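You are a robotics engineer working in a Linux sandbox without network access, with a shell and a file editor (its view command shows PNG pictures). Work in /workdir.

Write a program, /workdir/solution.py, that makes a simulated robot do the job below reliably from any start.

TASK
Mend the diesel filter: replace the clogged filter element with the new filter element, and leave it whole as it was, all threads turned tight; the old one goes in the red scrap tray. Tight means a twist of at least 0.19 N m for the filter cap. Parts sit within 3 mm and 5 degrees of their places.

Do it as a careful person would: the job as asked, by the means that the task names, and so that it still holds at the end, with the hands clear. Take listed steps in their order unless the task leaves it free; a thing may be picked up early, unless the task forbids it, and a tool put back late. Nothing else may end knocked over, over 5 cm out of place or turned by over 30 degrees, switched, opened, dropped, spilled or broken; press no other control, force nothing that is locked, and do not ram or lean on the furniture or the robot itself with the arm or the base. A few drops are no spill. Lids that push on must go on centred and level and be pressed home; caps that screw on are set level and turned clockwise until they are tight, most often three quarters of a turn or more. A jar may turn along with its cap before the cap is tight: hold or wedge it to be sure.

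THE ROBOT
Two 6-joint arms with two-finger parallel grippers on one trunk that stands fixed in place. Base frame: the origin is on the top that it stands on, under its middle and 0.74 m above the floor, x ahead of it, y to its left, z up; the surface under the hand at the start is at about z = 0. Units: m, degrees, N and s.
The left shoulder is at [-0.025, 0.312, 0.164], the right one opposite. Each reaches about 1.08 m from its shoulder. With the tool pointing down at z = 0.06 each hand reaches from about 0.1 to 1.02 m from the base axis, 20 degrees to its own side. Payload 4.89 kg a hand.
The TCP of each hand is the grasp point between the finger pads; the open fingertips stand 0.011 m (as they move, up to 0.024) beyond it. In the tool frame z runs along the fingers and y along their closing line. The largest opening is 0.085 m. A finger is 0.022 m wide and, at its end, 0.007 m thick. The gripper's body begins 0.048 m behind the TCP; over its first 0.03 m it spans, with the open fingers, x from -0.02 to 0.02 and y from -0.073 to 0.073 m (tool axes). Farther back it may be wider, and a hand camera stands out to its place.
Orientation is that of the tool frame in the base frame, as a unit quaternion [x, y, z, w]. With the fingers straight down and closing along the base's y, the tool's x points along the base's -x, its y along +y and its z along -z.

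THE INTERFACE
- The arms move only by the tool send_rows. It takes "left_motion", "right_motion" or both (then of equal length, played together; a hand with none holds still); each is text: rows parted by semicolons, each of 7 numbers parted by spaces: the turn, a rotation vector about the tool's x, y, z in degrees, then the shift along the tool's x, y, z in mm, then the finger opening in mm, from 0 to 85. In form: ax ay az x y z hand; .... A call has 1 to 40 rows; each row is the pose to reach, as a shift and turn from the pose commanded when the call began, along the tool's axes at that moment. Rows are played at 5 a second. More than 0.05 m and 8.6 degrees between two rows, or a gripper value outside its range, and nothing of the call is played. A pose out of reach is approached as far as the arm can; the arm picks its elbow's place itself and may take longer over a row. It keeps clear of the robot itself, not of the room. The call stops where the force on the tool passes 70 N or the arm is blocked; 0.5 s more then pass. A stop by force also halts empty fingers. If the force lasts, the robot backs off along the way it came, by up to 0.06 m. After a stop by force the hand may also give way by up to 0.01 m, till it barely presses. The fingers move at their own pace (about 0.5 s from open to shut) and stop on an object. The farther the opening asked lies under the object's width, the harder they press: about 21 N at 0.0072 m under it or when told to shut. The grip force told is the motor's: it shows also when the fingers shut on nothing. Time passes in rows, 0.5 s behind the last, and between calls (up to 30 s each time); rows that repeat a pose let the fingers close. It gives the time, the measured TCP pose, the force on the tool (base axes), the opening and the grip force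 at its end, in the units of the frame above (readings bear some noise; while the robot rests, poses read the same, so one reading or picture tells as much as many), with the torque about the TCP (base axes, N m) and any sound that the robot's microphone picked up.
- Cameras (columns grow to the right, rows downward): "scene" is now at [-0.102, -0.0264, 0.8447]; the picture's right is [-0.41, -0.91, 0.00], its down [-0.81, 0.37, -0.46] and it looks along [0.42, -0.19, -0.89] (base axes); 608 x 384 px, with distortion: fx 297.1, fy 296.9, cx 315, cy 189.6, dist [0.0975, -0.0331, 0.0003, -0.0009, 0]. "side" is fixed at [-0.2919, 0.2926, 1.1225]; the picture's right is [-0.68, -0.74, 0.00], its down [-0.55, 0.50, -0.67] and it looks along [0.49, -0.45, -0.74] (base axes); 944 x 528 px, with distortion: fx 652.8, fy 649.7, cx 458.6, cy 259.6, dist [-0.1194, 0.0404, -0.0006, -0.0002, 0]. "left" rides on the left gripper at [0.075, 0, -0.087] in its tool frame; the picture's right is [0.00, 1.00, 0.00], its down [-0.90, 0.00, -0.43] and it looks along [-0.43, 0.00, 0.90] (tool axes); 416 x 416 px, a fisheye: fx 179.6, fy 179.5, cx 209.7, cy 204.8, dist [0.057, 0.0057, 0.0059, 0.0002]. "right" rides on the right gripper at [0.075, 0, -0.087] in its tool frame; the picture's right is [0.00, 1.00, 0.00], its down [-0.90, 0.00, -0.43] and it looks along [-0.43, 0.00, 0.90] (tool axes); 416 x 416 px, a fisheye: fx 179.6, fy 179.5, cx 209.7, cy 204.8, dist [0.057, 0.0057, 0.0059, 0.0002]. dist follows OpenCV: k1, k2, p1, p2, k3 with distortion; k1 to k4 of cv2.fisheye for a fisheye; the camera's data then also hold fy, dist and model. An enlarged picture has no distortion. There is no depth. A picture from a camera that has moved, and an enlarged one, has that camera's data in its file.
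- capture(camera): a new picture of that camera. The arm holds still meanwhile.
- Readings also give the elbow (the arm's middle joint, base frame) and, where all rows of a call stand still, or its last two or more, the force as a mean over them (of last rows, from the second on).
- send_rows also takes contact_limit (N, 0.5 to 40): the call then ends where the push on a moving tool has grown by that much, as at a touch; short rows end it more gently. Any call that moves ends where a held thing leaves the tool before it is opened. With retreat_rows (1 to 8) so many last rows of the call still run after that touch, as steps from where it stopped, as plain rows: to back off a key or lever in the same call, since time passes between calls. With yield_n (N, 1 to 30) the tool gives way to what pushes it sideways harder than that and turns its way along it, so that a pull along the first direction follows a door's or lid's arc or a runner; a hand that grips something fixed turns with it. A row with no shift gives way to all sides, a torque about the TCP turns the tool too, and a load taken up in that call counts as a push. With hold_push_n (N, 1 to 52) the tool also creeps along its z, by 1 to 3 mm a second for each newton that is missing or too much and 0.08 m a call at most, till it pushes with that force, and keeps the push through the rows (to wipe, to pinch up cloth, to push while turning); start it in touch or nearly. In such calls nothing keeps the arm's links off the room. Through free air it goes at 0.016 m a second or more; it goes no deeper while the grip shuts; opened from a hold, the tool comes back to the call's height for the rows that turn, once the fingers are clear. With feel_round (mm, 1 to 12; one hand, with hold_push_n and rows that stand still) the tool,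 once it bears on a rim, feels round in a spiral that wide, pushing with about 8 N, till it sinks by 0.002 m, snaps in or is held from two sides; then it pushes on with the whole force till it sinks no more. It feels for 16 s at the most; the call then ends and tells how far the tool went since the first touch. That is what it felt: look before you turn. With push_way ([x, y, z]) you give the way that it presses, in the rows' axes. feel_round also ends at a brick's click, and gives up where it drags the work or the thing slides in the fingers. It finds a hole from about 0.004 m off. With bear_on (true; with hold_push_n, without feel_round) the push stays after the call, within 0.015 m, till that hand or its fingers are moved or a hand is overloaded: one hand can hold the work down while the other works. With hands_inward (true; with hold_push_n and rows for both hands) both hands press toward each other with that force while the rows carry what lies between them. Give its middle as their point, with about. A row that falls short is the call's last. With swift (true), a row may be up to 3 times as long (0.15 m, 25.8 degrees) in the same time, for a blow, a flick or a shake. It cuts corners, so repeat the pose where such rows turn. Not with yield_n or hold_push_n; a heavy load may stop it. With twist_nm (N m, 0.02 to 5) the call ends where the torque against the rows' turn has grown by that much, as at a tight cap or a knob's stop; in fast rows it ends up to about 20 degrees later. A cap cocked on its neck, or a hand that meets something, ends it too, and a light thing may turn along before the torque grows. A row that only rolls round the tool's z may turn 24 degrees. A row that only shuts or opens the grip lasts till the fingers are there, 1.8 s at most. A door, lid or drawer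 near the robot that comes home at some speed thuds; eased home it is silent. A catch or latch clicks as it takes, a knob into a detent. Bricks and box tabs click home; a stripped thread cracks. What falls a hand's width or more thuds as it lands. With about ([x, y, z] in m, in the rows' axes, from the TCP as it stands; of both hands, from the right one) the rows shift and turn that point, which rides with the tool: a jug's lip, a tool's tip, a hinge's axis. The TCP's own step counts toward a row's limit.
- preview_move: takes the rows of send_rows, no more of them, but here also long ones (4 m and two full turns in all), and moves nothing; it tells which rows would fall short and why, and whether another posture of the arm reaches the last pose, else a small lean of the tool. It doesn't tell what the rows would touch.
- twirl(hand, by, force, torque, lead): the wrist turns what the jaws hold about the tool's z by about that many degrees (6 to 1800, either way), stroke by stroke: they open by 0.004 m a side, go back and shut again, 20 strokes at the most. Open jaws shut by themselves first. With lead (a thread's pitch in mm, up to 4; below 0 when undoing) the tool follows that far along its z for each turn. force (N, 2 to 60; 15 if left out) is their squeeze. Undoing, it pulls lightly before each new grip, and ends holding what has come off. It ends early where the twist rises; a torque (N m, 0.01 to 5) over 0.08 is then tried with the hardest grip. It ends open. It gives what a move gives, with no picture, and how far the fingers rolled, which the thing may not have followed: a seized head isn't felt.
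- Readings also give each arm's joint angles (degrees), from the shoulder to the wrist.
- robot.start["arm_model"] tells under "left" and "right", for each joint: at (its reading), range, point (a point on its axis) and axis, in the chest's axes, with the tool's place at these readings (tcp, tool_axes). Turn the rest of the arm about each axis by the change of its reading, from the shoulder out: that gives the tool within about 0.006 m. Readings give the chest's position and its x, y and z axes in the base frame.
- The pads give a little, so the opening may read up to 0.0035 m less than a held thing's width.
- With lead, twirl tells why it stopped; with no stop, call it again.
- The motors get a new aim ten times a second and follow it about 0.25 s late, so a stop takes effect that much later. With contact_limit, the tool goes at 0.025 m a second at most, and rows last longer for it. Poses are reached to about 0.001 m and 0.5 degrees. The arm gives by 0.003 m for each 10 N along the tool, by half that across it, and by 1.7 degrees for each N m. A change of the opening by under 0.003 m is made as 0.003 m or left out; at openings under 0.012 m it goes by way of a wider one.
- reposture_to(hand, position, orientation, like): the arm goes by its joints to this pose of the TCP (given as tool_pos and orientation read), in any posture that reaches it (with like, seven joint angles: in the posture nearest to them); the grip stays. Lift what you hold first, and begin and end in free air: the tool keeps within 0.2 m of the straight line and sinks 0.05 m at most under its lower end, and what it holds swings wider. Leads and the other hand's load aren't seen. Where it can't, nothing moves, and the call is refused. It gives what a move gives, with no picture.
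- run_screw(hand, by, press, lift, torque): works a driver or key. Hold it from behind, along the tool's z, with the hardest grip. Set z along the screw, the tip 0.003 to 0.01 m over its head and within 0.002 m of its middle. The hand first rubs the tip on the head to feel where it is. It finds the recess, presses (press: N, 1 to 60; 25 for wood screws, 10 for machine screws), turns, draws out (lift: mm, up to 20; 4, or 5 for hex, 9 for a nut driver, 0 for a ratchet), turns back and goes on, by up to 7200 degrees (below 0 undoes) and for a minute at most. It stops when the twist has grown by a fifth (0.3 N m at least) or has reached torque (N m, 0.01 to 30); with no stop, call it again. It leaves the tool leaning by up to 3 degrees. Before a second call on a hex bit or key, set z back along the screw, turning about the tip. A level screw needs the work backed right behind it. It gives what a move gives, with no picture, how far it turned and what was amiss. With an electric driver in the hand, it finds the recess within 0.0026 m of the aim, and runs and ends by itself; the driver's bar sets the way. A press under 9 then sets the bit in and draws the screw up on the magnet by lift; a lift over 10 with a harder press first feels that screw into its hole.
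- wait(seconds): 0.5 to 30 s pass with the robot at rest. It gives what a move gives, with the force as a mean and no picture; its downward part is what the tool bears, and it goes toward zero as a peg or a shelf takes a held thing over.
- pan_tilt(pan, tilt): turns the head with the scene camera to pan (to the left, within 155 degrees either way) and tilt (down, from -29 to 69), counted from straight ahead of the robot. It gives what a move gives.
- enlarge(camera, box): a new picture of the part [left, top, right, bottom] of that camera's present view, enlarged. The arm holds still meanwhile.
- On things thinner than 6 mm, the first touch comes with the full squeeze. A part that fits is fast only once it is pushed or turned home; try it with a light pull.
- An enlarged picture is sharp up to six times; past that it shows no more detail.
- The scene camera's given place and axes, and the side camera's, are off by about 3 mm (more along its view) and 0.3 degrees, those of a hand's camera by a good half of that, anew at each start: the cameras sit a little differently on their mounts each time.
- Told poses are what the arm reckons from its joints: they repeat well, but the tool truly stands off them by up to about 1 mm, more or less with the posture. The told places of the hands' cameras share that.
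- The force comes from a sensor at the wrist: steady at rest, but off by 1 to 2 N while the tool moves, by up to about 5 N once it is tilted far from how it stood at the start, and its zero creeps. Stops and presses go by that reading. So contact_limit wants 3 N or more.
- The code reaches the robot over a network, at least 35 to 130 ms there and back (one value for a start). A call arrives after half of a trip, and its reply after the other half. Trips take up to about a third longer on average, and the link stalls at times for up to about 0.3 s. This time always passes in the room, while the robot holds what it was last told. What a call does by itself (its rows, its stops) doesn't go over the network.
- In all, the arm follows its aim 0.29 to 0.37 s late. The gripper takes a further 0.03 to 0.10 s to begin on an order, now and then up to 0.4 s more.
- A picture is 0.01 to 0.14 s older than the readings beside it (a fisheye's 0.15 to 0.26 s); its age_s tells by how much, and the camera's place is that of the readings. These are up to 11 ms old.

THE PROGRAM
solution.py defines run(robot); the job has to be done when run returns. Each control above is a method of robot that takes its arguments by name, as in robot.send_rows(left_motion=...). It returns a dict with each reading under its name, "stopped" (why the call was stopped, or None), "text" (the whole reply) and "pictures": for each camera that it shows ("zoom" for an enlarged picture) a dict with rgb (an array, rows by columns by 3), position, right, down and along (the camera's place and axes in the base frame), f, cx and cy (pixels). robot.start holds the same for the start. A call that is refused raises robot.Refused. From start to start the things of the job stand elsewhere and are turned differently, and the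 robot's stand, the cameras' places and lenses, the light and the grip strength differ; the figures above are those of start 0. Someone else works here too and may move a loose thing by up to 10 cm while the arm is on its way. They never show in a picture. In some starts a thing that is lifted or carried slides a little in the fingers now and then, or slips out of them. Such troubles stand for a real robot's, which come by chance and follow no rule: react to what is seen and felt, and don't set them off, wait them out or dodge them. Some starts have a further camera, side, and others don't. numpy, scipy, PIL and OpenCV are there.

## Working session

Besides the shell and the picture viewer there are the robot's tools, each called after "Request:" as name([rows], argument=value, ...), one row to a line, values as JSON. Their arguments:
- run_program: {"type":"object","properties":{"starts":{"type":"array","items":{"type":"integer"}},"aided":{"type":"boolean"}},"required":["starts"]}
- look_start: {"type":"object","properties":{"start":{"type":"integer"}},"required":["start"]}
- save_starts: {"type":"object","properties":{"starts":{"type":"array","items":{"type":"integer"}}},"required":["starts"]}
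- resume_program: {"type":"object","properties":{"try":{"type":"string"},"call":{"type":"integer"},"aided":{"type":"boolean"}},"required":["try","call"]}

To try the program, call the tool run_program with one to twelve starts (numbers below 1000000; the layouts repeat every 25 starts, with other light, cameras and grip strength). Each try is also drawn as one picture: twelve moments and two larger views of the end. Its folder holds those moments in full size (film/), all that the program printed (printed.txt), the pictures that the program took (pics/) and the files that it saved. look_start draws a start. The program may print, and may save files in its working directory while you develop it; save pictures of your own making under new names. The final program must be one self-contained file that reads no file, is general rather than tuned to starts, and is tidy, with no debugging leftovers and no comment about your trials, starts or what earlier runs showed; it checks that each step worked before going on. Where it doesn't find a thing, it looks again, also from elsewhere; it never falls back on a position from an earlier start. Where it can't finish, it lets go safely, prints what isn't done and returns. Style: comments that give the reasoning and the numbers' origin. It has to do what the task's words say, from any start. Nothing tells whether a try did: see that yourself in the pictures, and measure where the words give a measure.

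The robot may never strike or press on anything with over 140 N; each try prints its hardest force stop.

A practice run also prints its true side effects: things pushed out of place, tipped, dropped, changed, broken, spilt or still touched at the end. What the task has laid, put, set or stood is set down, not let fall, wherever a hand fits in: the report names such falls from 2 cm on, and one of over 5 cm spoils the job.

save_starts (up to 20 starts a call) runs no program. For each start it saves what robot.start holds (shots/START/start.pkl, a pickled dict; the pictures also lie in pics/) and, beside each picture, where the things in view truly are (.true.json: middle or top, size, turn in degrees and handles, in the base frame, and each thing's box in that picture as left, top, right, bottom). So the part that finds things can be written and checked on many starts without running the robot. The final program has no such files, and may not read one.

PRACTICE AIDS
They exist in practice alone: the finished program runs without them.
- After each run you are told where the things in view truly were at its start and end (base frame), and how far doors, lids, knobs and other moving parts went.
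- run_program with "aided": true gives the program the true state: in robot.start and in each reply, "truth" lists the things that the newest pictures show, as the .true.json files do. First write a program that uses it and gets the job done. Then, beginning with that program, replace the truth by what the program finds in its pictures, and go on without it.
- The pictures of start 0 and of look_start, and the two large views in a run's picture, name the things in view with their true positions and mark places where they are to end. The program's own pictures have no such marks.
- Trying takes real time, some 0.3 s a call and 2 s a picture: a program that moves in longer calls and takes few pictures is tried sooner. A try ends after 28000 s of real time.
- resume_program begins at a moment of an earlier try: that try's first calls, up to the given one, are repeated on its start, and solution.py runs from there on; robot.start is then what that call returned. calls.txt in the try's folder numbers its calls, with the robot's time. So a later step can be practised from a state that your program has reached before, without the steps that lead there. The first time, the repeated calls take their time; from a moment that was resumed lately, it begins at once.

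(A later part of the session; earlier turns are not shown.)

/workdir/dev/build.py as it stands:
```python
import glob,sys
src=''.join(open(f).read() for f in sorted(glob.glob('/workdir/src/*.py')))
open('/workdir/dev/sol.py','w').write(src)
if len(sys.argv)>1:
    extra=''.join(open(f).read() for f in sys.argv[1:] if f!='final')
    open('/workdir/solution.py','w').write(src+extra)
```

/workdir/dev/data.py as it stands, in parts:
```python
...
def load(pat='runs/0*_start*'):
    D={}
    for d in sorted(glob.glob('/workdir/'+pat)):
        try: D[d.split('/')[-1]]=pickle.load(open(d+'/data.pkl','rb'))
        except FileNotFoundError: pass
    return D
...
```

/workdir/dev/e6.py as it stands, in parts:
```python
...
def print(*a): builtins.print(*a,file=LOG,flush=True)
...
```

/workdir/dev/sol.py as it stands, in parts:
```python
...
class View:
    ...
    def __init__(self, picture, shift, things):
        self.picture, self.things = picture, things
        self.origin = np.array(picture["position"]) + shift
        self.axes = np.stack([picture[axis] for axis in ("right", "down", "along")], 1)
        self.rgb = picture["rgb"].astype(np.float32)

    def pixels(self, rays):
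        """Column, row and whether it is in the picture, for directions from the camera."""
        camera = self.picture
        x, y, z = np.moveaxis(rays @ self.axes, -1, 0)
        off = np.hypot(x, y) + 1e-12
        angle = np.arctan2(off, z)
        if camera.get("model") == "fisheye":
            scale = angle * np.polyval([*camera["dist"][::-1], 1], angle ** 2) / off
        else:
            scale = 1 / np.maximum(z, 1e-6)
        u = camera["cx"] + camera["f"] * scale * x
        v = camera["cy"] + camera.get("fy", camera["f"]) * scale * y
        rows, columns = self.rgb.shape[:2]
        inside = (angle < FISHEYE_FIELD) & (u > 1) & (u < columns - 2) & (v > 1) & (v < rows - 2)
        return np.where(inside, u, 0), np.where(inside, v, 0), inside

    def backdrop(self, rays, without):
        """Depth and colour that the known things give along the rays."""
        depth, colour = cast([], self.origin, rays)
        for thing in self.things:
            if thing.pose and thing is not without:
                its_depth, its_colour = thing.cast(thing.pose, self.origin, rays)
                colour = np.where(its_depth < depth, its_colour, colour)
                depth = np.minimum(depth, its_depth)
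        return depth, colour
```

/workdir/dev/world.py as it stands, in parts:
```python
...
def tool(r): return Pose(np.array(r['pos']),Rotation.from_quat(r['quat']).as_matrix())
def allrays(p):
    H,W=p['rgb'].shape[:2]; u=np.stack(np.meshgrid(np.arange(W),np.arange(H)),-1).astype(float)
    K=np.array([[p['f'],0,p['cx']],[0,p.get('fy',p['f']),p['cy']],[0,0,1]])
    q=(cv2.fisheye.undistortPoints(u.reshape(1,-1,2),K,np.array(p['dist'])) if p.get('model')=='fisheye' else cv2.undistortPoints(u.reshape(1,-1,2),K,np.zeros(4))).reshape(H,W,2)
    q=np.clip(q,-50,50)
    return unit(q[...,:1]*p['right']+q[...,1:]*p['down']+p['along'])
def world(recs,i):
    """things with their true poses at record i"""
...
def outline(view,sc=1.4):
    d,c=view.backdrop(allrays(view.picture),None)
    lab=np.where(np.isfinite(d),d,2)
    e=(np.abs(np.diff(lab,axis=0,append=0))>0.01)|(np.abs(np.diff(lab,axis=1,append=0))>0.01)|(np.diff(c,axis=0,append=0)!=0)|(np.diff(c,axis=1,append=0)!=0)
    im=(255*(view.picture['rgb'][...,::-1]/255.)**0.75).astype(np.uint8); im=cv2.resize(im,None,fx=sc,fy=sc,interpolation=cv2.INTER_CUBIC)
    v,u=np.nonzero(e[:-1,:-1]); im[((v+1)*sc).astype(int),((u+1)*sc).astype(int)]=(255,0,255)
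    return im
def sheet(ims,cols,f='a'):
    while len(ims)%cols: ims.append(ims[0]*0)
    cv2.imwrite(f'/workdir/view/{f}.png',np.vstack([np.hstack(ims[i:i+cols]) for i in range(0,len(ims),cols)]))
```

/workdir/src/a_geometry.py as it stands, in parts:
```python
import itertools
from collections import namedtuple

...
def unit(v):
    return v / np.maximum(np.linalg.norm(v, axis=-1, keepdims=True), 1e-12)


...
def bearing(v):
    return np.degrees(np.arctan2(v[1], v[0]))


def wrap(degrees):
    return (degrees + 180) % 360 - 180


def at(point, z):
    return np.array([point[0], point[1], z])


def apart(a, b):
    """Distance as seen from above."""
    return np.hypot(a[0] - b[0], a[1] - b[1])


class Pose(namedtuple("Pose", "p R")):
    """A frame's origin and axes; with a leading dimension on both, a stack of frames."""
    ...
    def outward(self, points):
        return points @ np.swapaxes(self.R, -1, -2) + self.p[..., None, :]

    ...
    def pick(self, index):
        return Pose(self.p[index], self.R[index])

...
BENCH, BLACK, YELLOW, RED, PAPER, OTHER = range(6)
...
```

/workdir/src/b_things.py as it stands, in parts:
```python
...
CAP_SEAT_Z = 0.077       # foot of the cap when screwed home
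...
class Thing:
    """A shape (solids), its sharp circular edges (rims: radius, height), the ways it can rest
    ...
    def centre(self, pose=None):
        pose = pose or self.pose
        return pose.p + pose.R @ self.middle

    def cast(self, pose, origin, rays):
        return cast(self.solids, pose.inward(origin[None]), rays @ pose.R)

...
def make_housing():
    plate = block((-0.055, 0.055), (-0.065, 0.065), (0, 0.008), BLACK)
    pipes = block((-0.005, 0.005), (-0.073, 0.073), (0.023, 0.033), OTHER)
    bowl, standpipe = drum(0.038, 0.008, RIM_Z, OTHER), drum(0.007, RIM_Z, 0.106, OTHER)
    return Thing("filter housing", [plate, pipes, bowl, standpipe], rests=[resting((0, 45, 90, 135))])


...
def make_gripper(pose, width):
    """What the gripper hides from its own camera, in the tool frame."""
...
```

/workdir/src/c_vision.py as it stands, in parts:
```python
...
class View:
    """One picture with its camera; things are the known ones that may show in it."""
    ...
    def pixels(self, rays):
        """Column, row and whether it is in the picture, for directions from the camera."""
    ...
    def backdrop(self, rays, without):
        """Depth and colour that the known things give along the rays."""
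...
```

View /workdir/view/a.png

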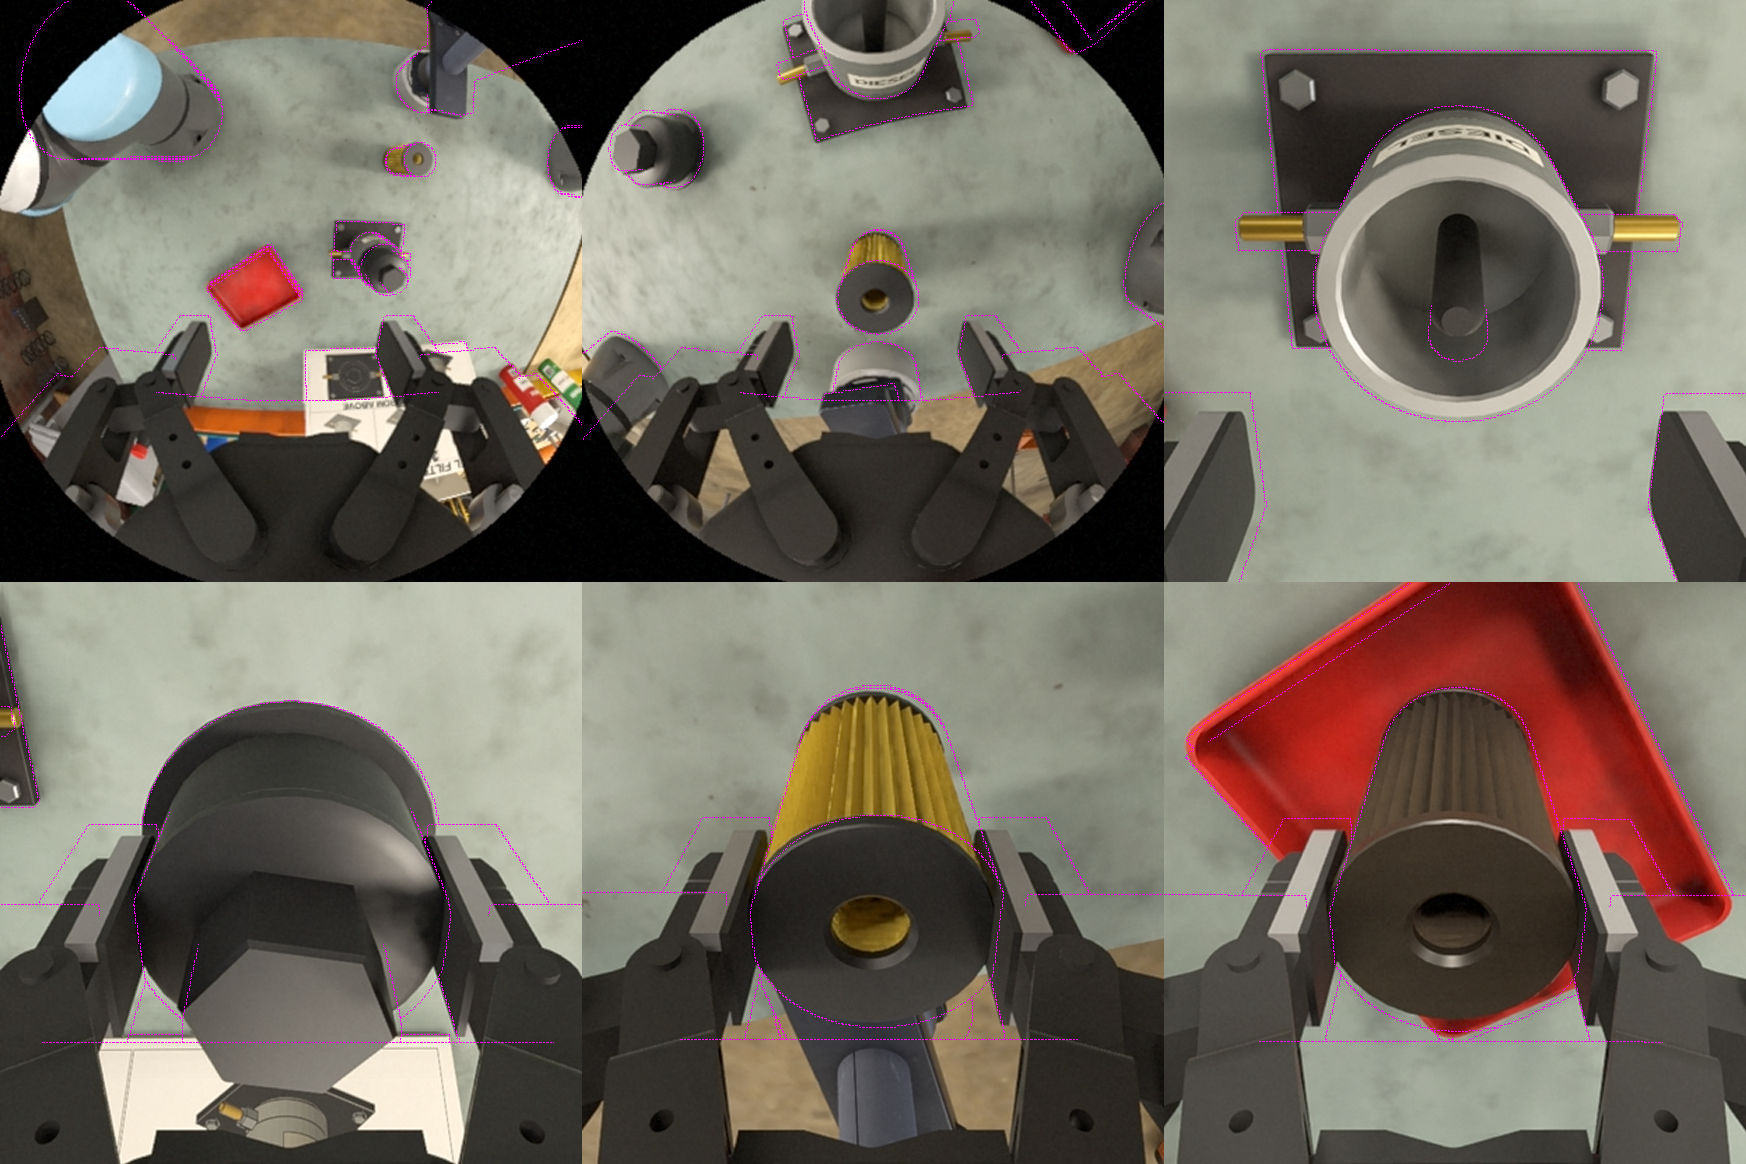

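```bash
cd /workdir && sed -i 's/block((-0.025, 0.025), (-0.075, 0.075), (-0.13, -0.047), OTHER)/block((-0.02, 0.02), (-0.075, 0.075), (-0.13, -0.052), OTHER)/' src/b_things.py && python3 - <<'E'
import sys; sys.path.insert(0,'dev')
from world import *; from tri import ray
D=load(); recs=D['011_start19']
o,d=ray(recs[19]['pic'],np.array([1457-1164,320])/1.4); print('standpipe tip',o+d*(0.31-o[0])/d[0])
o,d=ray(recs[19]['pic'],np.array([1457-1164,416])/1.4); print('far rim',o+d*(0.348-o[0])/d[0])
S={k:[] for k in range(5)}; benches=[]
rng=np.random.default_rng(0)
for k,recs in D.items():
    for i,r in enumerate(recs):
        if r['pic'].get('model')!='fisheye' or r['tag']=='tray held' or (k in('011_start32',) and i>24): continue
        if i>1 and rng.random()<0.5: continue
        W=world(recs,i); v=View(r['pic'],0,list(W.values())); R=allrays(r['pic']); d,c=v.backdrop(R,None); ok=v.pixels(R)[2]
        g=v.origin+R*(-v.origin[2]/np.minimum(R[...,2:],-1e-6))
        on=(g[...,0]>0.05)&(g[...,0]<0.5)&(abs(g[...,1])<0.4)&ok
        rgb=cv2.GaussianBlur(v.rgb,(0,0),0.8)
        b=np.median(rgb[on&(c==0)],0); benches.append(b)
        l=np.log((rgb+8)/(b+8)); f=np.stack([l.mean(2),l[...,1]-(l[...,0]+l[...,2])/2,l[...,0]-l[...,2],l[...,0]-l[...,1],l[...,1]-l[...,2]],-1)
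        for j in range(5):
            m=cv2.erode(((c==j)&(on if j==0 else ok)).astype(np.uint8),np.ones((5,5)))>0
            x=f[m]
            if len(x): S[j].append(x[rng.integers(len(x),size=200)])
im=np.full((600,1800,3),255,np.uint8)
col=[(0,160,0),(0,0,0),(0,200,220),(0,0,255),(255,100,100)]
for j in range(5):
    x=np.concatenate(S[j]); print(j); print(np.percentile(x,[1,5,25,50,75,95,99],axis=0).T)
    for q in x[::3]:
        cv2.circle(im,(int(300+q[1]*1200),int(150-q[0]*180)),0,col[j]) if abs(q[1])<0.25 else 0
        cv2.circle(im,(int(850+q[3]*800),int(150-q[0]*180)),0,col[j]) if abs(q[3])<0.3 else 0
        cv2.circle(im,(int(1300+q[3]*200),int(500-q[4]*200)),0,col[j])
cv2.imwrite('view/a.png',im); print(np.percentile(benches,[0,50,100],axis=0))
E
```

```text
standpipe tip [ 0.31   -0.0801  0.0982]
far rim [ 0.348  -0.0799  0.0826]
0
[[-0.5251 -0.3286 -0.1161  0.0066  0.1091  0.2403  0.3172]
 [-0.0291 -0.02   -0.0083 -0.0017  0.004   0.012   0.0184]
 [-0.0288 -0.0201 -0.0087 -0.0009  0.008   0.0261  0.0471]
 [-0.0232 -0.0154 -0.005   0.0025  0.0099  0.0217  0.033 ]
 [-0.0357 -0.0242 -0.0094 -0.0018  0.0052  0.018   0.0297]]
1
[[-1.8901 -1.6625 -1.359  -1.1096 -0.8303 -0.2986  0.0654]
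 [-0.126  -0.0988 -0.0815 -0.0705 -0.0564 -0.0174  0.1589]
 [-0.0351 -0.0111  0.019   0.0456  0.0953  0.3645  0.9189]
 [ 0.0136  0.0431  0.0771  0.0958  0.1247  0.2367  0.3381]
 [-0.1002 -0.0837 -0.0627 -0.0448 -0.0186  0.1252  0.586 ]]
2
[[-1.3295 -1.1168 -0.7791 -0.5727 -0.3565 -0.0729 -0.0089]
 [ 0.1145  0.2211  0.2965  0.3471  0.3788  0.4225  0.4616]
 [ 0.6264  0.9215  1.1094  1.2444  1.3224  1.4563  1.5684]
 [ 0.1683  0.2192  0.253   0.2717  0.2901  0.3304  0.3682]
 [ 0.4315  0.6892  0.8518  0.968   1.0378  1.1473  1.2395]]
3
[[-1.7373 -1.507  -1.1885 -0.9987 -0.8469 -0.6595 -0.444 ]
 [-0.9306 -0.8696 -0.807  -0.7638 -0.7147 -0.6247 -0.2778]
 [ 0.576   1.3151  1.5522  1.6783  1.7996  1.9874  2.1187]
 [ 0.5623  1.2871  1.4936  1.603   1.7064  1.8582  1.9624]
 [-0.0171  0.0115  0.0509  0.0748  0.1015  0.1529  0.1979]]
4
[[-1.3724 -1.1917 -0.3638  0.2686  0.3955  0.5122  0.5675]
 [-0.0824 -0.0672 -0.0557 -0.0507 -0.0435 -0.0254  0.0126]
 [ 0.002   0.0317  0.0683  0.0853  0.1041  0.1502  0.4083]
 [ 0.0412  0.0678  0.086   0.0933  0.1007  0.1179  0.2006]
 [-0.0673 -0.0459 -0.0201 -0.0077  0.0055  0.0441  0.2213]]
[[ 96.9876 103.3018  83.654 ]
 [131.337  140.5251 123.0637]
 [186.6996 195.8065 179.9471]]
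```

View /workdir/view/a.png

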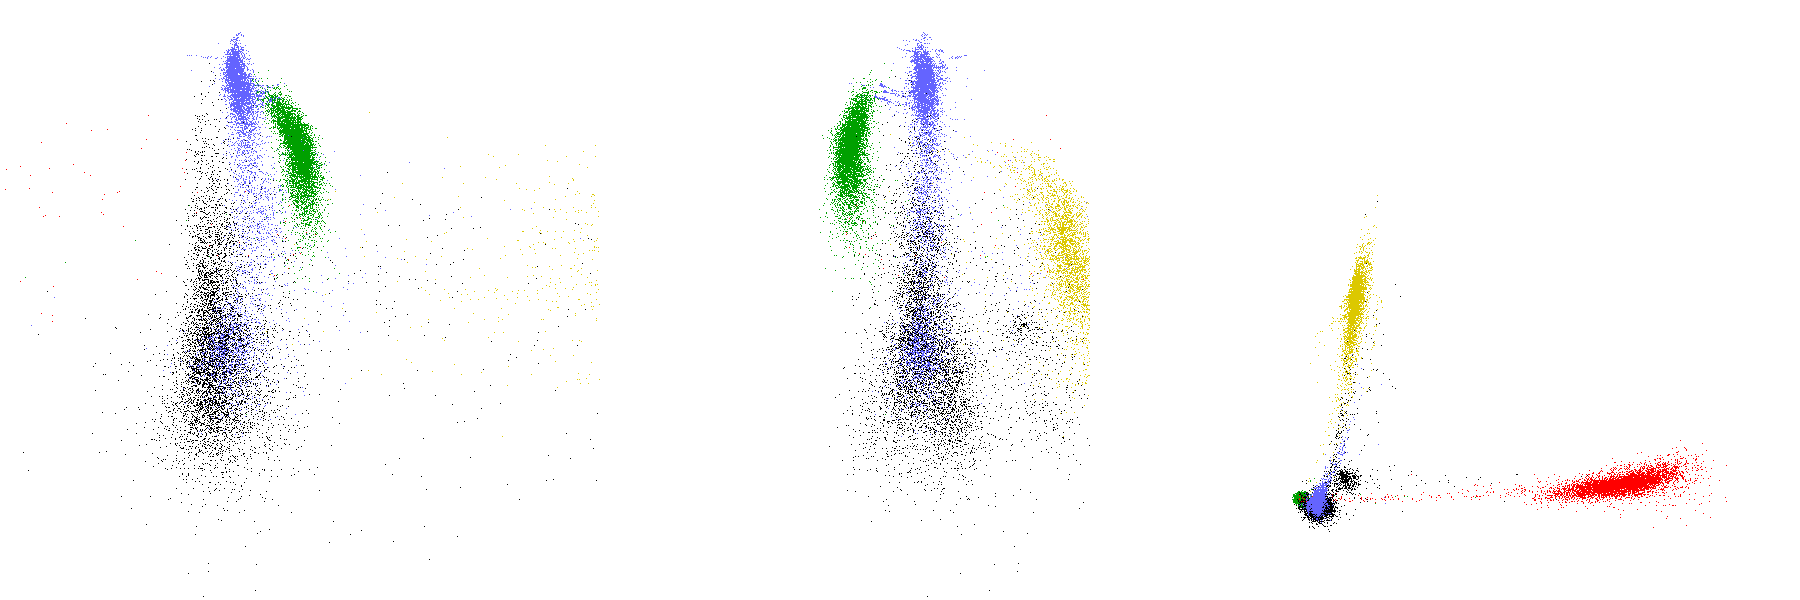

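```bash
cd /workdir && sed -i 's/drum(0.007, RIM_Z, 0.106, OTHER)/drum(0.007, RIM_Z, 0.101, OTHER)/' src/b_things.py && cat > src/c_vision.py <<'E'


# ---------------------------------------------------------------------------------------------
# Seeing. A guess at a thing's pose is judged by drawing it into the picture: by colours in the
# wide picture, which finds it, and by edges in an enlarged one, which measures it.
# ---------------------------------------------------------------------------------------------

FISHEYE_FIELD = 1.1                                # rad from its axis; beyond is the black border
BENCH_LOW, BENCH_HIGH = (0.0, -0.6), (0.66, 0.42)  # the grey-green top in front of the robot


def ramp(value, zero, one):
    return np.clip((value - zero) / (one - zero), 0, 1)


def on_bench(points):
    return np.all((points[..., :2] >= BENCH_LOW) & (points[..., :2] <= BENCH_HIGH), -1)


def bench_grid(step):
    xs, ys = (np.arange(low, high, step) for low, high in zip(BENCH_LOW, BENCH_HIGH))
    return np.array(list(itertools.product(xs, ys, [0.0])))


class View:
    """One picture with its camera; things are the others that may show in it."""

    def __init__(self, picture, shift, things):
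        self.picture, self.things = picture, things
        self.origin = np.array(picture["position"]) + shift
        self.axes = np.stack([picture[axis] for axis in ("right", "down", "along")], 1)
        self.rgb = picture["rgb"].astype(np.float32)

    def pixels(self, rays):
        """Column, row and whether it is in the picture, for directions from the camera."""
        camera = self.picture
        x, y, z = np.moveaxis(rays @ self.axes, -1, 0)
        off = np.hypot(x, y) + 1e-12
        angle = np.arctan2(off, z)
        if camera.get("model") == "fisheye":
            scale = angle * np.polyval([*camera["dist"][::-1], 1], angle ** 2) / off
        else:
            scale = 1 / np.maximum(z, 1e-6)
        u = camera["cx"] + camera["f"] * scale * x
        v = camera["cy"] + camera.get("fy", camera["f"]) * scale * y
        rows, columns = self.rgb.shape[:2]
        return u, v, (angle < FISHEYE_FIELD) & (u > 1) & (u < columns - 2) & (v > 1) & (v < rows - 2)

    def sample(self, image, rays):
        u, v, inside = self.pixels(rays)
        return cv2.remap(image, u.astype(np.float32), v.astype(np.float32), cv2.INTER_LINEAR), inside

    def backdrop(self, rays, without=None):
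        """Depth and colour that the known things give along the rays."""
        depth, colour = cast([], self.origin, rays)
        directions = unit(rays)
        for thing in self.things:
            if thing.pose is None or thing is without:
                continue
            way = thing.centre() - self.origin
            near = (directions @ way) ** 2 > way @ way - 1.5 * thing.radius ** 2
            its_depth, its_colour = thing.cast(thing.pose, self.origin, rays[near])
            colour[near] = np.where(its_depth < depth[near], its_colour, colour[near])
            depth[near] = np.minimum(depth[near], its_depth)
        return depth, colour

    @cached_property
    def colours(self):
        """How well each pixel fits each colour, from 0 to 1.

        Exposure and colour cast vary, so all is told against the bench in the same picture. In
        logarithms, the bench keeps its red/green within 0.03, black and white things have 0.09
        more of it even where they glare, the tray 1.6; new pleats have 1.0 more of green/blue.
        """
        logs = np.log(cv2.GaussianBlur(self.rgb, (0, 0), 0.7) + 8)
        rays = bench_grid(0.02)[None] - self.origin
        seen, inside = self.sample(logs, rays)
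        logs = logs - np.median(seen[inside & (self.backdrop(rays)[1] == BENCH)], 0)
        light, redder, yellower = logs.mean(2), logs[..., 0] - logs[..., 1], logs[..., 1] - logs[..., 2]
        red, yellow = ramp(redder, 0.4, 0.8), ramp(yellower, 0.3, 0.6)
        plain = (1 - red) * (1 - yellow)
        bench = plain * ramp(redder, 0.065, 0.035) * ramp(light, -0.85, -0.55)
        black, paper = (plain - bench) * ramp(light, 0.4, -0.1), (plain - bench) * ramp(light, -1.5, 0)
        return np.dstack([bench, black, yellow * (1 - red), red * (1 - yellow), paper, 1 - bench])


def colour_fit(views, thing, poses, count):
    """From 0 to 1 for each pose: all the thing's colours show, and they end at its outline.

    A fan of count rays covers the thing and a margin round it. Its parts are multiplied, so
    neither a large dark patch nor a picture printed on the white leaflet passes for it.
    """
    k = np.arange(count) + 0.5
    fan = 1.2 * thing.radius * np.sqrt(k / count) * np.exp(2.39996j * k)   # golden angle: even spread
    own = sorted({solid.colour for solid in thing.solids})
    fits, counts = np.zeros((2, len(own) + 1, len(poses.p)))
    for view in views:
        way = thing.centre(poses) - view.origin
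        across = unit(np.cross(way, view.axes[:, 1]))
        rays = (way[:, None] + across[:, None] * fan.real[:, None]
                + unit(np.cross(way, across))[:, None] * fan.imag[:, None])
        depth, colour = thing.cast(poses, view.origin, rays)
        back_depth, back_colour = view.backdrop(rays, thing)
        shows = depth < back_depth
        seen, inside = view.sample(view.colours, rays)
        fit = np.take_along_axis(seen, np.where(shows, colour, back_colour)[..., None], -1)[..., 0]
        # Black before something black tells nothing.
        parts = [shows & (colour == c) & (back_colour != c) for c in own]
        parts = np.array(parts + [~shows & (back_colour != OTHER)]) & inside
        fits += (parts * fit).sum(-1)
        counts += parts.sum(-1)
    few = 0.01 * count   # a part that hardly shows counts neither for nor against
    return ((fits + few) / (counts + few)).prod(0) * ramp(counts[:-1].sum(0), 0, 0.15 * count)


def freedoms(shifts, turns=(), lever=0.05):
    """Steps for climb: shifts of 1 m, and turns that move a point at that lever as far."""
    return np.array([[*s, 0, 0, 0] for s in shifts] + [[0, 0, 0, *t / lever] for t in turns])


def climb(score, thing, pose, free, step, last_step):
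    """Pattern search for the pose with the best score; turns are about the thing's centre."""
    moves = np.array(list(itertools.product((0, -1, 1), repeat=len(free)))) @ free
    for _ in range(60):
        R = Rotation.from_rotvec(moves[:, 3:] * step).as_matrix() @ pose.R
        poses = Pose(thing.centre(pose) + moves[:, :3] * step - R @ thing.middle, R)
        scores = score(poses)
        best = np.argmax(scores)
        pose = poses.pick(best)
        if best == 0:
            if step <= last_step:
                break
            step /= 2
    return scores[best], pose


def search(views, thing, rests, spots):
    """The best (score, pose) of a thing that rests in one of these ways near one of these spots."""
    poses = Pose(np.concatenate([spots + rest.p for rest in rests]),
                 np.repeat([rest.R for rest in rests], len(spots), 0))
    for count, keep in ((24, 300), (200, 4)):   # a sparse fan weeds out the bare bench quickly
        poses = poses.pick(np.argsort(-colour_fit(views, thing, poses, count))[:keep])
    free = freedoms([X, Y], [Z] if len(rests) > 1 else [], thing.radius)
    return max((climb(lambda tried: colour_fit(views, thing, tried, 900), thing, poses.pick(k), free,
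                      thing.radius / 8, 0.001) for k in range(len(poses.p))), key=lambda found: found[0])


def edge_fit(view, thing, pose, free, reach):
    """Lays the thing's rims on the picture's edges. Gives (score from 0 to 1, pose)."""
    angles = np.linspace(0, 2 * np.pi, 120, endpoint=False)
    ring = np.stack([np.cos(angles), np.sin(angles), 0 * angles], 1)
    points = np.concatenate([ring * radius + Z * height for radius, height in thing.rims])
    tangents = np.tile(np.cross(Z, ring), (len(thing.rims), 1))
    # The first, blurred round draws the guess in from afar; the last is sharp.
    for blur, step in ((5.0, reach / 2), (2.5, 0.0008), (1.3, 0.0004)):
        rays = pose.outward(points) - view.origin
        shows = np.minimum(thing.cast(pose, view.origin, rays)[0], view.backdrop(rays, thing)[0]) > 0.995
        logs = cv2.GaussianBlur(np.log(view.rgb + 30), (0, 0), blur)
        slopes = np.dstack(np.gradient(logs, axis=(1, 0))) * blur

        def score(poses):
            rays = poses.outward(points[shows]) - view.origin
            u, v, _ = view.pixels(rays)
            next_u, next_v, _ = view.pixels(poses.outward((points + 1e-4 * tangents)[shows]) - view.origin)
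            normal = unit(np.stack([next_v - v, u - next_u], -1))
            slope, inside = view.sample(slopes, rays)
            across = np.linalg.norm(slope[..., :3] * normal[..., :1] + slope[..., 3:] * normal[..., 1:], axis=-1)
            # Levels off above a step of about 8 %, so that many edges count for more than strong ones.
            return (inside * across / (np.linalg.norm(slope, axis=-1) + 0.03)).mean(-1)

        if not shows.any():
            return 0.0, pose
        quality, pose = climb(score, thing, pose, free, step, 0.0001 * blur / 2)
    return quality, pose
E
sed -i 's/^from collections import namedtuple/from collections import namedtuple\nfrom functools import cached_property/' src/a_geometry.py
cat > dev/v1.py <<'E'
from world import *
D=load()
for k,recs in D.items():
    W=world(recs,0); true={n:t.pose for n,t in W.items()}
    closed=Thing('closed',W['housing'].solids+[s._replace(low=s.low+Z*CAP_SEAT_Z,high=s.high+Z*CAP_SEAT_Z) for s in W['cap'].solids],rests=W['housing'].rests)
    things=dict(tray=W['tray'],housing=closed,new=W['new'],leaflet=W['leaflet'])
    for t in things.values(): t.pose=None
    views=[View(r['pic'],0,[*things.values(),W['trunk'],make_gripper(tool(r),r['width'])]) for r in recs[:2]]
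    out=''
    for n,t in things.items():
        t0=time.time(); g=bench_grid(t.radius/4); s,p=search(views,t,t.rests[0],g); dt=time.time()-t0
        s2,p2=search(views,t,t.rests[0],g[np.linalg.norm(g-at(true[n].p,0),axis=1)>t.radius*1.8])
        t.pose=p; dy=wrap(2*(bearing(p.R[:,1])-bearing(true[n].R[:,1])))/2 if n!='new' else 0
        out+=f'| {n} {s:.2f} ({s2:.2f} {apart(p2.p,p.p):.2f}) e {1000*apart(p.p,true[n].p):4.1f} {dy:4.1f} {dt:.1f}s '
    print(k[4:].ljust(8),out)
E
cd dev && python3 v1.py
```

```text
start0   | tray 0.82 (0.37 0.76) e  2.1  1.4 2.0s | housing 0.80 (0.29 0.39) e  2.7 -2.0 2.7s | new 0.60 (0.28 0.22) e  2.4  0.0 0.7s | leaflet 0.62 (0.59 0.69) e 20.5 -1.6 2.4s 
start16  | tray 0.80 (0.06 0.85) e  3.7 -0.5 1.9s | housing 0.42 (0.32 0.30) e  7.4 -4.9 2.1s | new 0.64 (0.27 0.24) e  2.1  0.0 0.7s | leaflet 0.68 (0.73 0.76) e  4.2  0.1 2.1s 
start5   | tray 0.79 (0.79 0.00) e  1.4 -0.2 1.9s | housing 0.83 (0.45 0.32) e  4.9 -1.6 1.9s | new 0.64 (0.20 0.09) e  3.2  0.0 0.7s | leaflet 0.78 (0.83 0.65) e  0.8  0.2 2.1s 
start9   | tray 0.74 (0.06 0.82) e  0.8  0.9 1.5s | housing 0.73 (0.63 0.30) e  4.2  0.4 1.7s | new 0.62 (0.30 0.24) e  1.7  0.0 0.7s | leaflet 0.71 (0.73 0.74) e  3.7 -1.4 1.7s 
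start10  | tray 0.84 (0.23 0.77) e  5.2 -0.3 1.9s | housing 0.83 (0.24 0.28) e  4.1 -1.1 2.0s | new 0.62 (0.25 0.42) e  7.7  0.0 0.6s | leaflet 0.78 (0.73 0.68) e  5.4  1.2 2.1s 
start11  | tray 0.80 (0.06 0.81) e  0.6 -0.2 1.9s | housing 0.51 (0.43 0.53) e  4.6 -2.7 1.6s | new 0.57 (0.25 0.45) e  1.6  0.0 0.5s | leaflet 0.69 (0.72 0.70) e  1.9 -0.7 1.2s 
start12  | tray 0.74 (0.15 0.82) e  2.4  0.1 2.0s | housing 0.81 (0.53 0.39) e  1.2 -1.3 2.1s | new 0.62 (0.23 0.22) e  5.8  0.0 0.8s | leaflet 0.76 (0.73 0.72) e  1.1 -0.1 1.9s 
start13  | tray 0.80 (0.13 0.74) e  9.5  1.3 1.9s | housing 0.61 (0.29 0.52) e 12.8  0.9 2.1s | new 0.64 (0.24 0.14) e  8.7  0.0 0.6s | leaflet 0.67 (0.66 0.72) e  7.3 -0.3 2.1s 
start14  | tray 0.76 (0.60 0.01) e  4.2 -0.8 1.6s | housing 0.61 (0.61 0.00) e 294.2 -36.0 1.9s | new 0.56 (0.29 0.29) e  2.5  0.0 0.7s | leaflet 0.70 (0.70 0.00) e 720.1 -82.1 2.4s 
start18  | tray 0.72 (0.36 0.83) e  5.4 -0.5 1.8s | housing 0.60 (0.60 0.00) e 247.7 88.7 1.9s | new 0.71 (0.29 0.18) e  5.0  0.0 0.7s | leaflet 0.55 (0.58 0.68) e 29.5  0.9 1.9s 
start2   | tray 0.82 (0.06 0.82) e  2.4  1.4 1.9s | housing 0.63 (0.41 0.53) e  3.1 -2.7 1.7s | new 0.60 (0.26 0.22) e  3.7  0.0 0.6s | leaflet 0.61 (0.72 0.74) e 10.7 -3.3 1.9s 
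start3   | tray 0.79 (0.06 0.86) e  4.6  1.1 1.8s | housing 0.63 (0.38 0.52) e  9.5  1.6 1.8s | new 0.59 (0.29 0.24) e  4.9  0.0 0.7s | leaflet 0.67 (0.72 0.70) e  1.6 -0.2 2.0s 
start4   | tray 0.80 (0.06 0.84) e  2.7  0.5 1.7s | housing 0.50 (0.31 0.32) e 13.4  2.9 1.8s | new 0.50 (0.25 0.25) e  4.3  0.0 0.7s | leaflet 0.71 (0.73 0.75) e  4.4  1.1 1.9s 
start6   | tray 0.83 (0.27 0.77) e  2.0 -1.3 2.0s | housing 0.57 (0.41 0.54) e 16.1  1.3 2.0s | new 0.58 (0.29 0.17) e  3.7  0.0 0.7s | leaflet 0.70 (0.62 0.77) e  9.1 -2.2 2.0s 
start7   | tray 0.86 (0.37 0.79) e  5.4 -1.1 1.7s | housing 0.55 (0.26 0.38) e  8.8  8.1 1.7s | new 0.71 (0.62 0.22) e  4.1  0.0 0.7s | leaflet 0.63 (0.54 0.71) e  2.8 -1.0 2.0s 
start8   | tray 0.77 (0.06 0.82) e  2.6  0.9 2.0s | housing 0.73 (0.37 0.51) e  1.9 -0.7 2.4s | new 0.64 (0.25 0.23) e  3.2  0.0 0.6s | leaflet 0.68 (0.72 0.68) e  8.2 -0.3 1.9s 
start17  | tray 0.78 (0.06 0.83) e  2.3  0.4 2.0s | housing 0.79 (0.56 0.30) e  0.8 -0.9 2.0s | new 0.64 (0.25 0.26) e  3.2  0.0 0.7s | leaflet 0.67 (0.69 0.80) e  5.8 -2.6 2.1s 
start19  | tray 0.84 (0.16 0.73) e  1.5 -0.7 1.7s | housing 0.73 (0.34 0.61) e  5.5 -1.3 1.8s | new 0.62 (0.26 0.14) e  2.9  0.0 0.6s | leaflet 0.79 (0.83 0.62) e  6.5  0.2 1.9s 
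start26  | tray 0.80 (0.15 0.77) e  1.1  1.7 1.6s | housing 0.77 (0.69 0.43) e  6.0 -1.8 2.4s | new 0.62 (0.27 0.26) e  4.7  0.0 0.7s | leaflet 0.81 (0.82 0.64) e  8.6 -0.2 1.7s 
start27  | tray 0.82 (0.06 0.84) e  5.2 -0.4 1.6s | housing 0.74 (0.37 0.53) e  5.6 -0.9 1.8s | new 0.66 (0.29 0.22) e  1.4  0.0 0.6s | leaflet 0.64 (0.71 0.74) e 13.4 -3.4 1.8s 
start28  | tray 0.78 (0.06 0.85) e  3.3  1.3 1.8s | housing 0.72 (0.24 0.29) e  0.8 -1.3 1.9s | new 0.63 (0.26 0.25) e  1.6  0.0 0.7s | leaflet 0.69 (0.73 0.68) e 17.7 -0.9 2.0s 
start29  | tray 0.81 (0.06 0.84) e  3.1  0.3 1.7s | housing 0.50 (0.35 0.30) e  9.6 -4.5 2.0s | new 0.58 (0.28 0.26) e  2.7  0.0 0.7s | leaflet 0.71 (0.71 0.74) e  3.1 -1.1 2.1s 
start30  | tray 0.78 (0.78 0.00) e  2.5  0.5 1.7s | housing 0.83 (0.46 0.37) e  6.0 -1.6 2.2s | new 0.67 (0.21 0.09) e  1.9  0.0 0.6s | leaflet 0.79 (0.82 0.66) e  0.4 -0.9 1.9s 
start31  | tray 0.84 (0.32 0.79) e  4.2  0.5 1.8s | housing 0.48 (0.26 0.41) e 20.4 -5.6 1.8s | new 0.64 (0.27 0.17) e  6.2  0.0 0.8s | leaflet 0.57 (0.60 0.78) e  2.9  0.1 2.2s 
start32  | tray 0.83 (0.30 0.79) e  6.0 -1.1 1.8s | housing 0.70 (0.26 0.38) e  1.1 -1.8 1.9s | new 0.60 (0.43 0.22) e  7.1  0.0 0.6s | leaflet 0.72 (0.72 0.74) e  2.6 -1.1 1.9s 
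start33  | tray 0.78 (0.06 0.83) e  4.5  0.7 1.8s | housing 0.72 (0.24 0.32) e  3.6 -0.9 1.5s | new 0.66 (0.28 0.23) e  4.1  0.0 0.6s | leaflet 0.69 (0.72 0.69) e  6.2 -0.3 1.8s 
start34  | tray 0.76 (0.06 0.83) e  1.0  1.4 1.6s | housing 0.67 (0.67 0.00) e 300.1 89.1 1.7s | new 0.64 (0.29 0.24) e  0.9  0.0 0.6s | leaflet 0.70 (0.71 0.74) e  3.1 -0.6 1.5s 
start40  | tray 0.83 (0.18 0.74) e  3.8 -0.4 1.6s | housing 0.80 (0.28 0.34) e  3.6 -1.3 2.1s | new 0.48 (0.28 0.26) e  4.0  0.0 0.6s | leaflet 0.74 (0.73 0.71) e  4.6  1.0 1.8s 
```

```bash
cd /workdir/dev && cat >> world.py <<'E'
PAL=np.array([(0,140,0),(90,0,60),(0,220,255),(0,0,255),(190,190,190),(0,0,0)],float)
def classes(view,sc=1.4):
    return cv2.resize(np.clip(view.colours@PAL[:view.colours.shape[2]],0,255).astype(np.uint8),None,fx=sc,fy=sc)
E
python3 - <<'E'
from world import *
D=load(); ims=[]
for k in ('010_start14','011_start31','010_start7'):
    recs=D[k]
    for i in (0,1):
        W=world(recs,i); v=View(recs[i]['pic'],0,list(W.values())); ims+=[outline(v,1.1),classes(v,1.1)]
sheet(ims,4)
E
```

```text
(no output)
```

View /workdir/view/a.png

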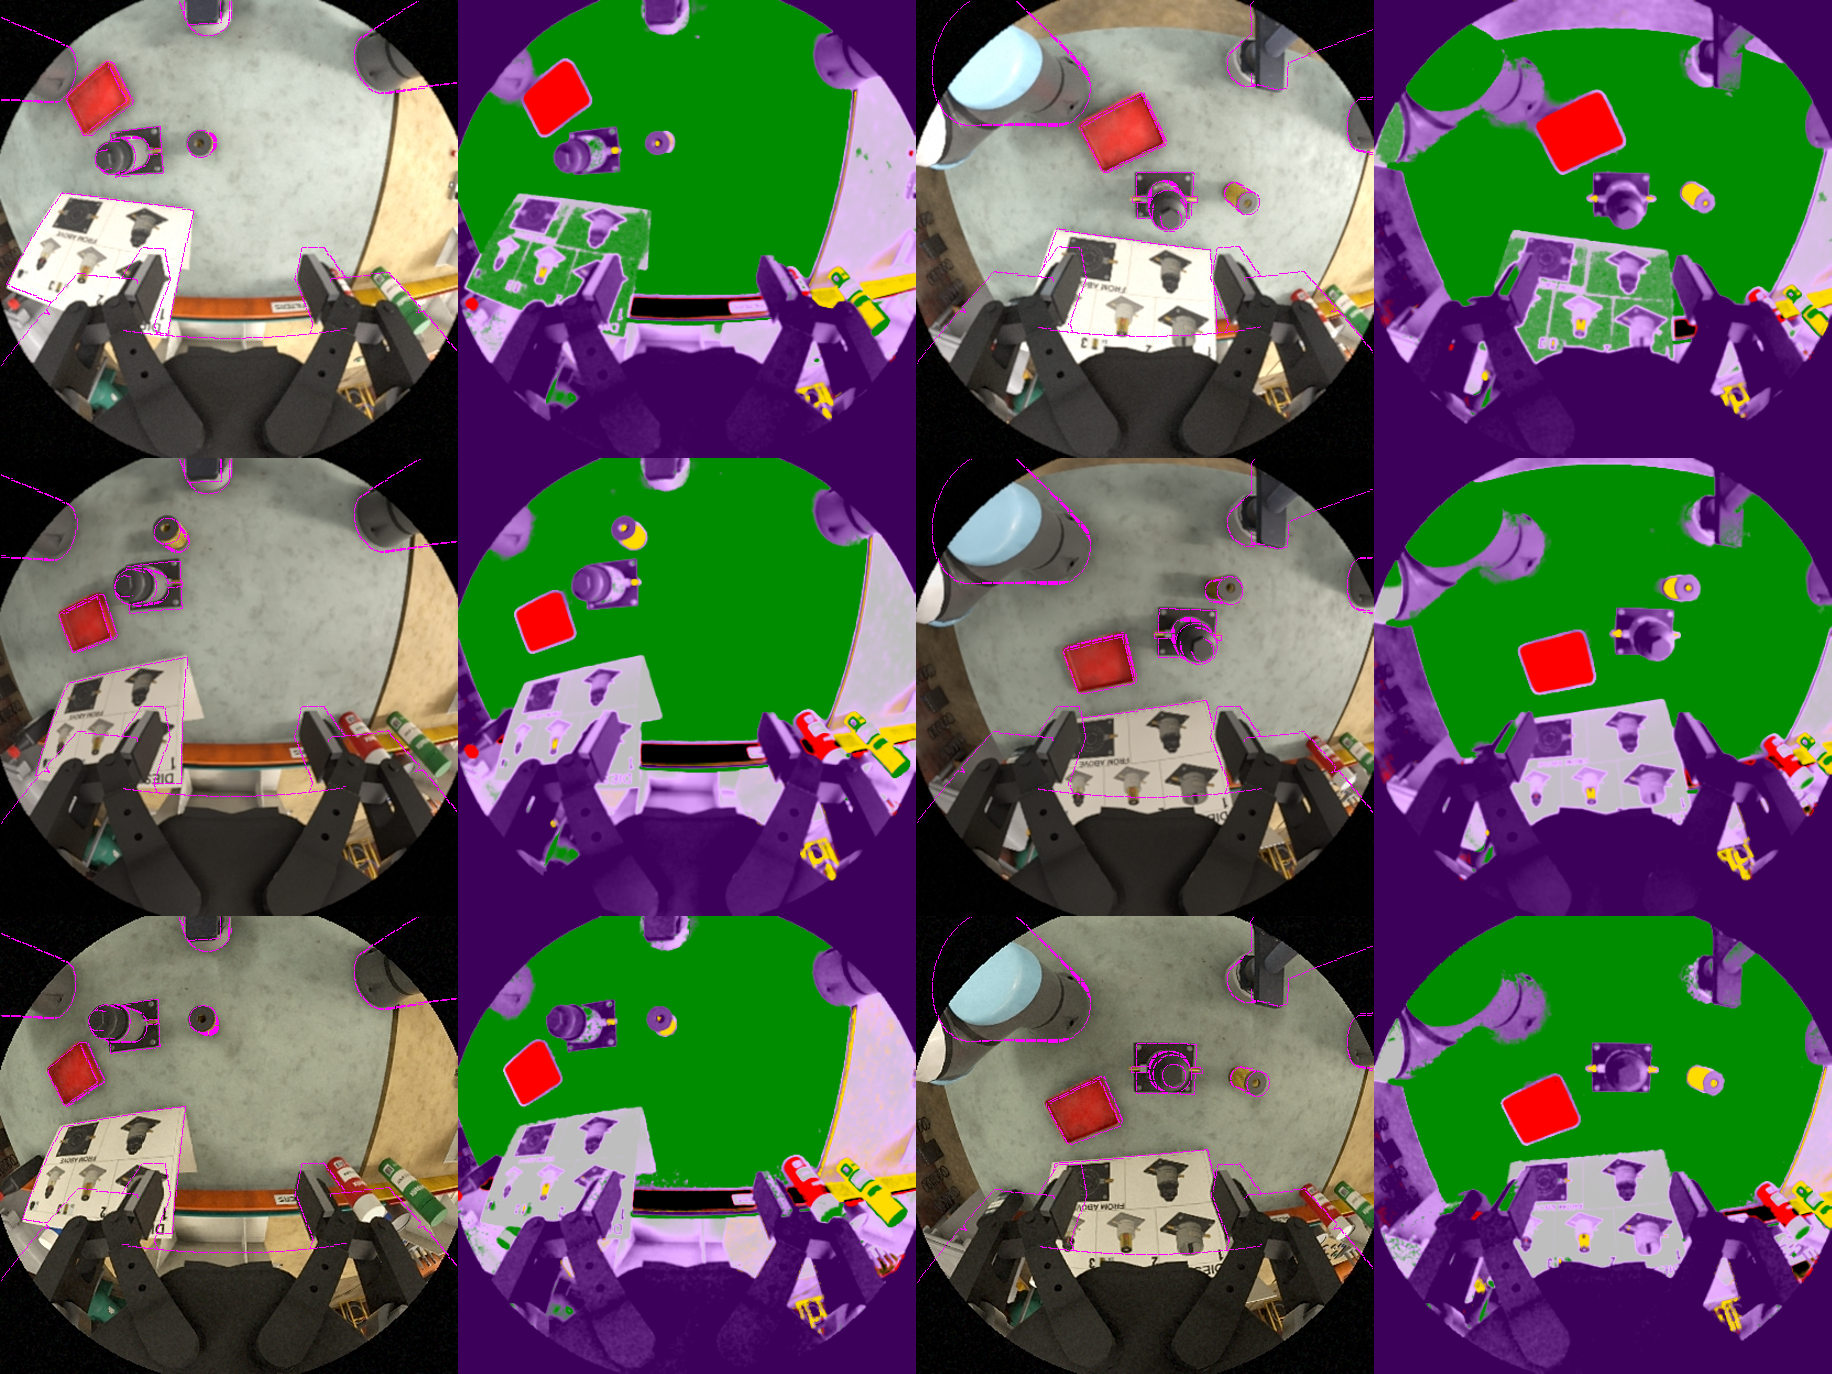

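```bash
cd /workdir && python3 - <<'E'
s=open('src/c_vision.py').read()
old=s[s.index("        bench = plain * ramp(redder"):s.index("        return np.dstack([bench")]
new='''        burnt_out = ramp(self.rgb[..., 1], 235, 248)
        bench = plain * ramp(redder, 0.065, 0.035) * ramp(light, -0.85, -0.55) * (1 - burnt_out)
        black = (plain - bench) * ramp(light, 0.3, -0.3)
        paper = (plain - bench) * ramp(light, -1.5, 0) * ramp(yellower, 0.12, 0.06)
'''
s=s.replace(old,new); open('src/c_vision.py','w').write(s)
E
cd dev && python3 - <<'E'
from world import *
D=load()
for k in ('011_start31','009_start16','010_start18'):
    recs=D[k]
    W=world(recs,0); true={n:t.pose for n,t in W.items()}
    closed=Thing('closed',W['housing'].solids+[s._replace(low=s.low+Z*CAP_SEAT_Z,high=s.high+Z*CAP_SEAT_Z) for s in W['cap'].solids],rests=W['housing'].rests)
    views=[View(r['pic'],0,[W['trunk'],W['tray'],make_gripper(tool(r),r['width'])]) for r in recs[:2]]
    p=true['housing']; P=Pose(p.p+np.outer(np.arange(-3,4)*0.01,Y),np.array([p.R]*7))
    print(closed.radius,[colour_fit(views,closed,P,n) for n in (24,200,900)])
    print(views[0].sample(views[0].colours,(p.p+[[[0,0,0.13],[0.1,0.2,0]]])-views[0].origin))
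E
```

```text
0.10253292154230269 [array([0.5552, 0.7656, 0.8582, 0.878 , 0.7481, 0.3467, 0.2853]), array([0.4821, 0.5342, 0.5365, 0.6338, 0.6649, 0.574 , 0.5084]), array([0.5163, 0.571 , 0.62  , 0.6599, 0.6033, 0.546 , 0.4653])]
(array([[[0.    , 1.    , 0.    , 0.    , 0.2704, 1.    ],
        [1.    , 0.    , 0.    , 0.    , 0.    , 0.    ]]], dtype=float32), array([[ True,  True]]))
0.10253292154230269 [array([0.2625, 0.4592, 0.5617, 0.4983, 0.5625, 0.4953, 0.3851]), array([0.3794, 0.4649, 0.4984, 0.5167, 0.4698, 0.4311, 0.3674]), array([0.357 , 0.4307, 0.497 , 0.536 , 0.4837, 0.4211, 0.356 ])]
(array([[[0.    , 1.    , 0.    , 0.    , 0.2012, 1.    ],
        [1.    , 0.    , 0.    , 0.    , 0.    , 0.    ]]], dtype=float32), array([[ True,  True]]))
0.10253292154230269 [array([0.5795, 0.7858, 0.875 , 0.76  , 0.6657, 0.6473, 0.3781]), array([0.6109, 0.6829, 0.7231, 0.7878, 0.6808, 0.5694, 0.5192]), array([0.5775, 0.6605, 0.7227, 0.7369, 0.6588, 0.5799, 0.5083])]
(array([[[0.    , 1.    , 0.    , 0.    , 0.3019, 1.    ],
        [1.    , 0.    , 0.    , 0.    , 0.    , 0.    ]]], dtype=float32), array([[ True,  True]]))
```

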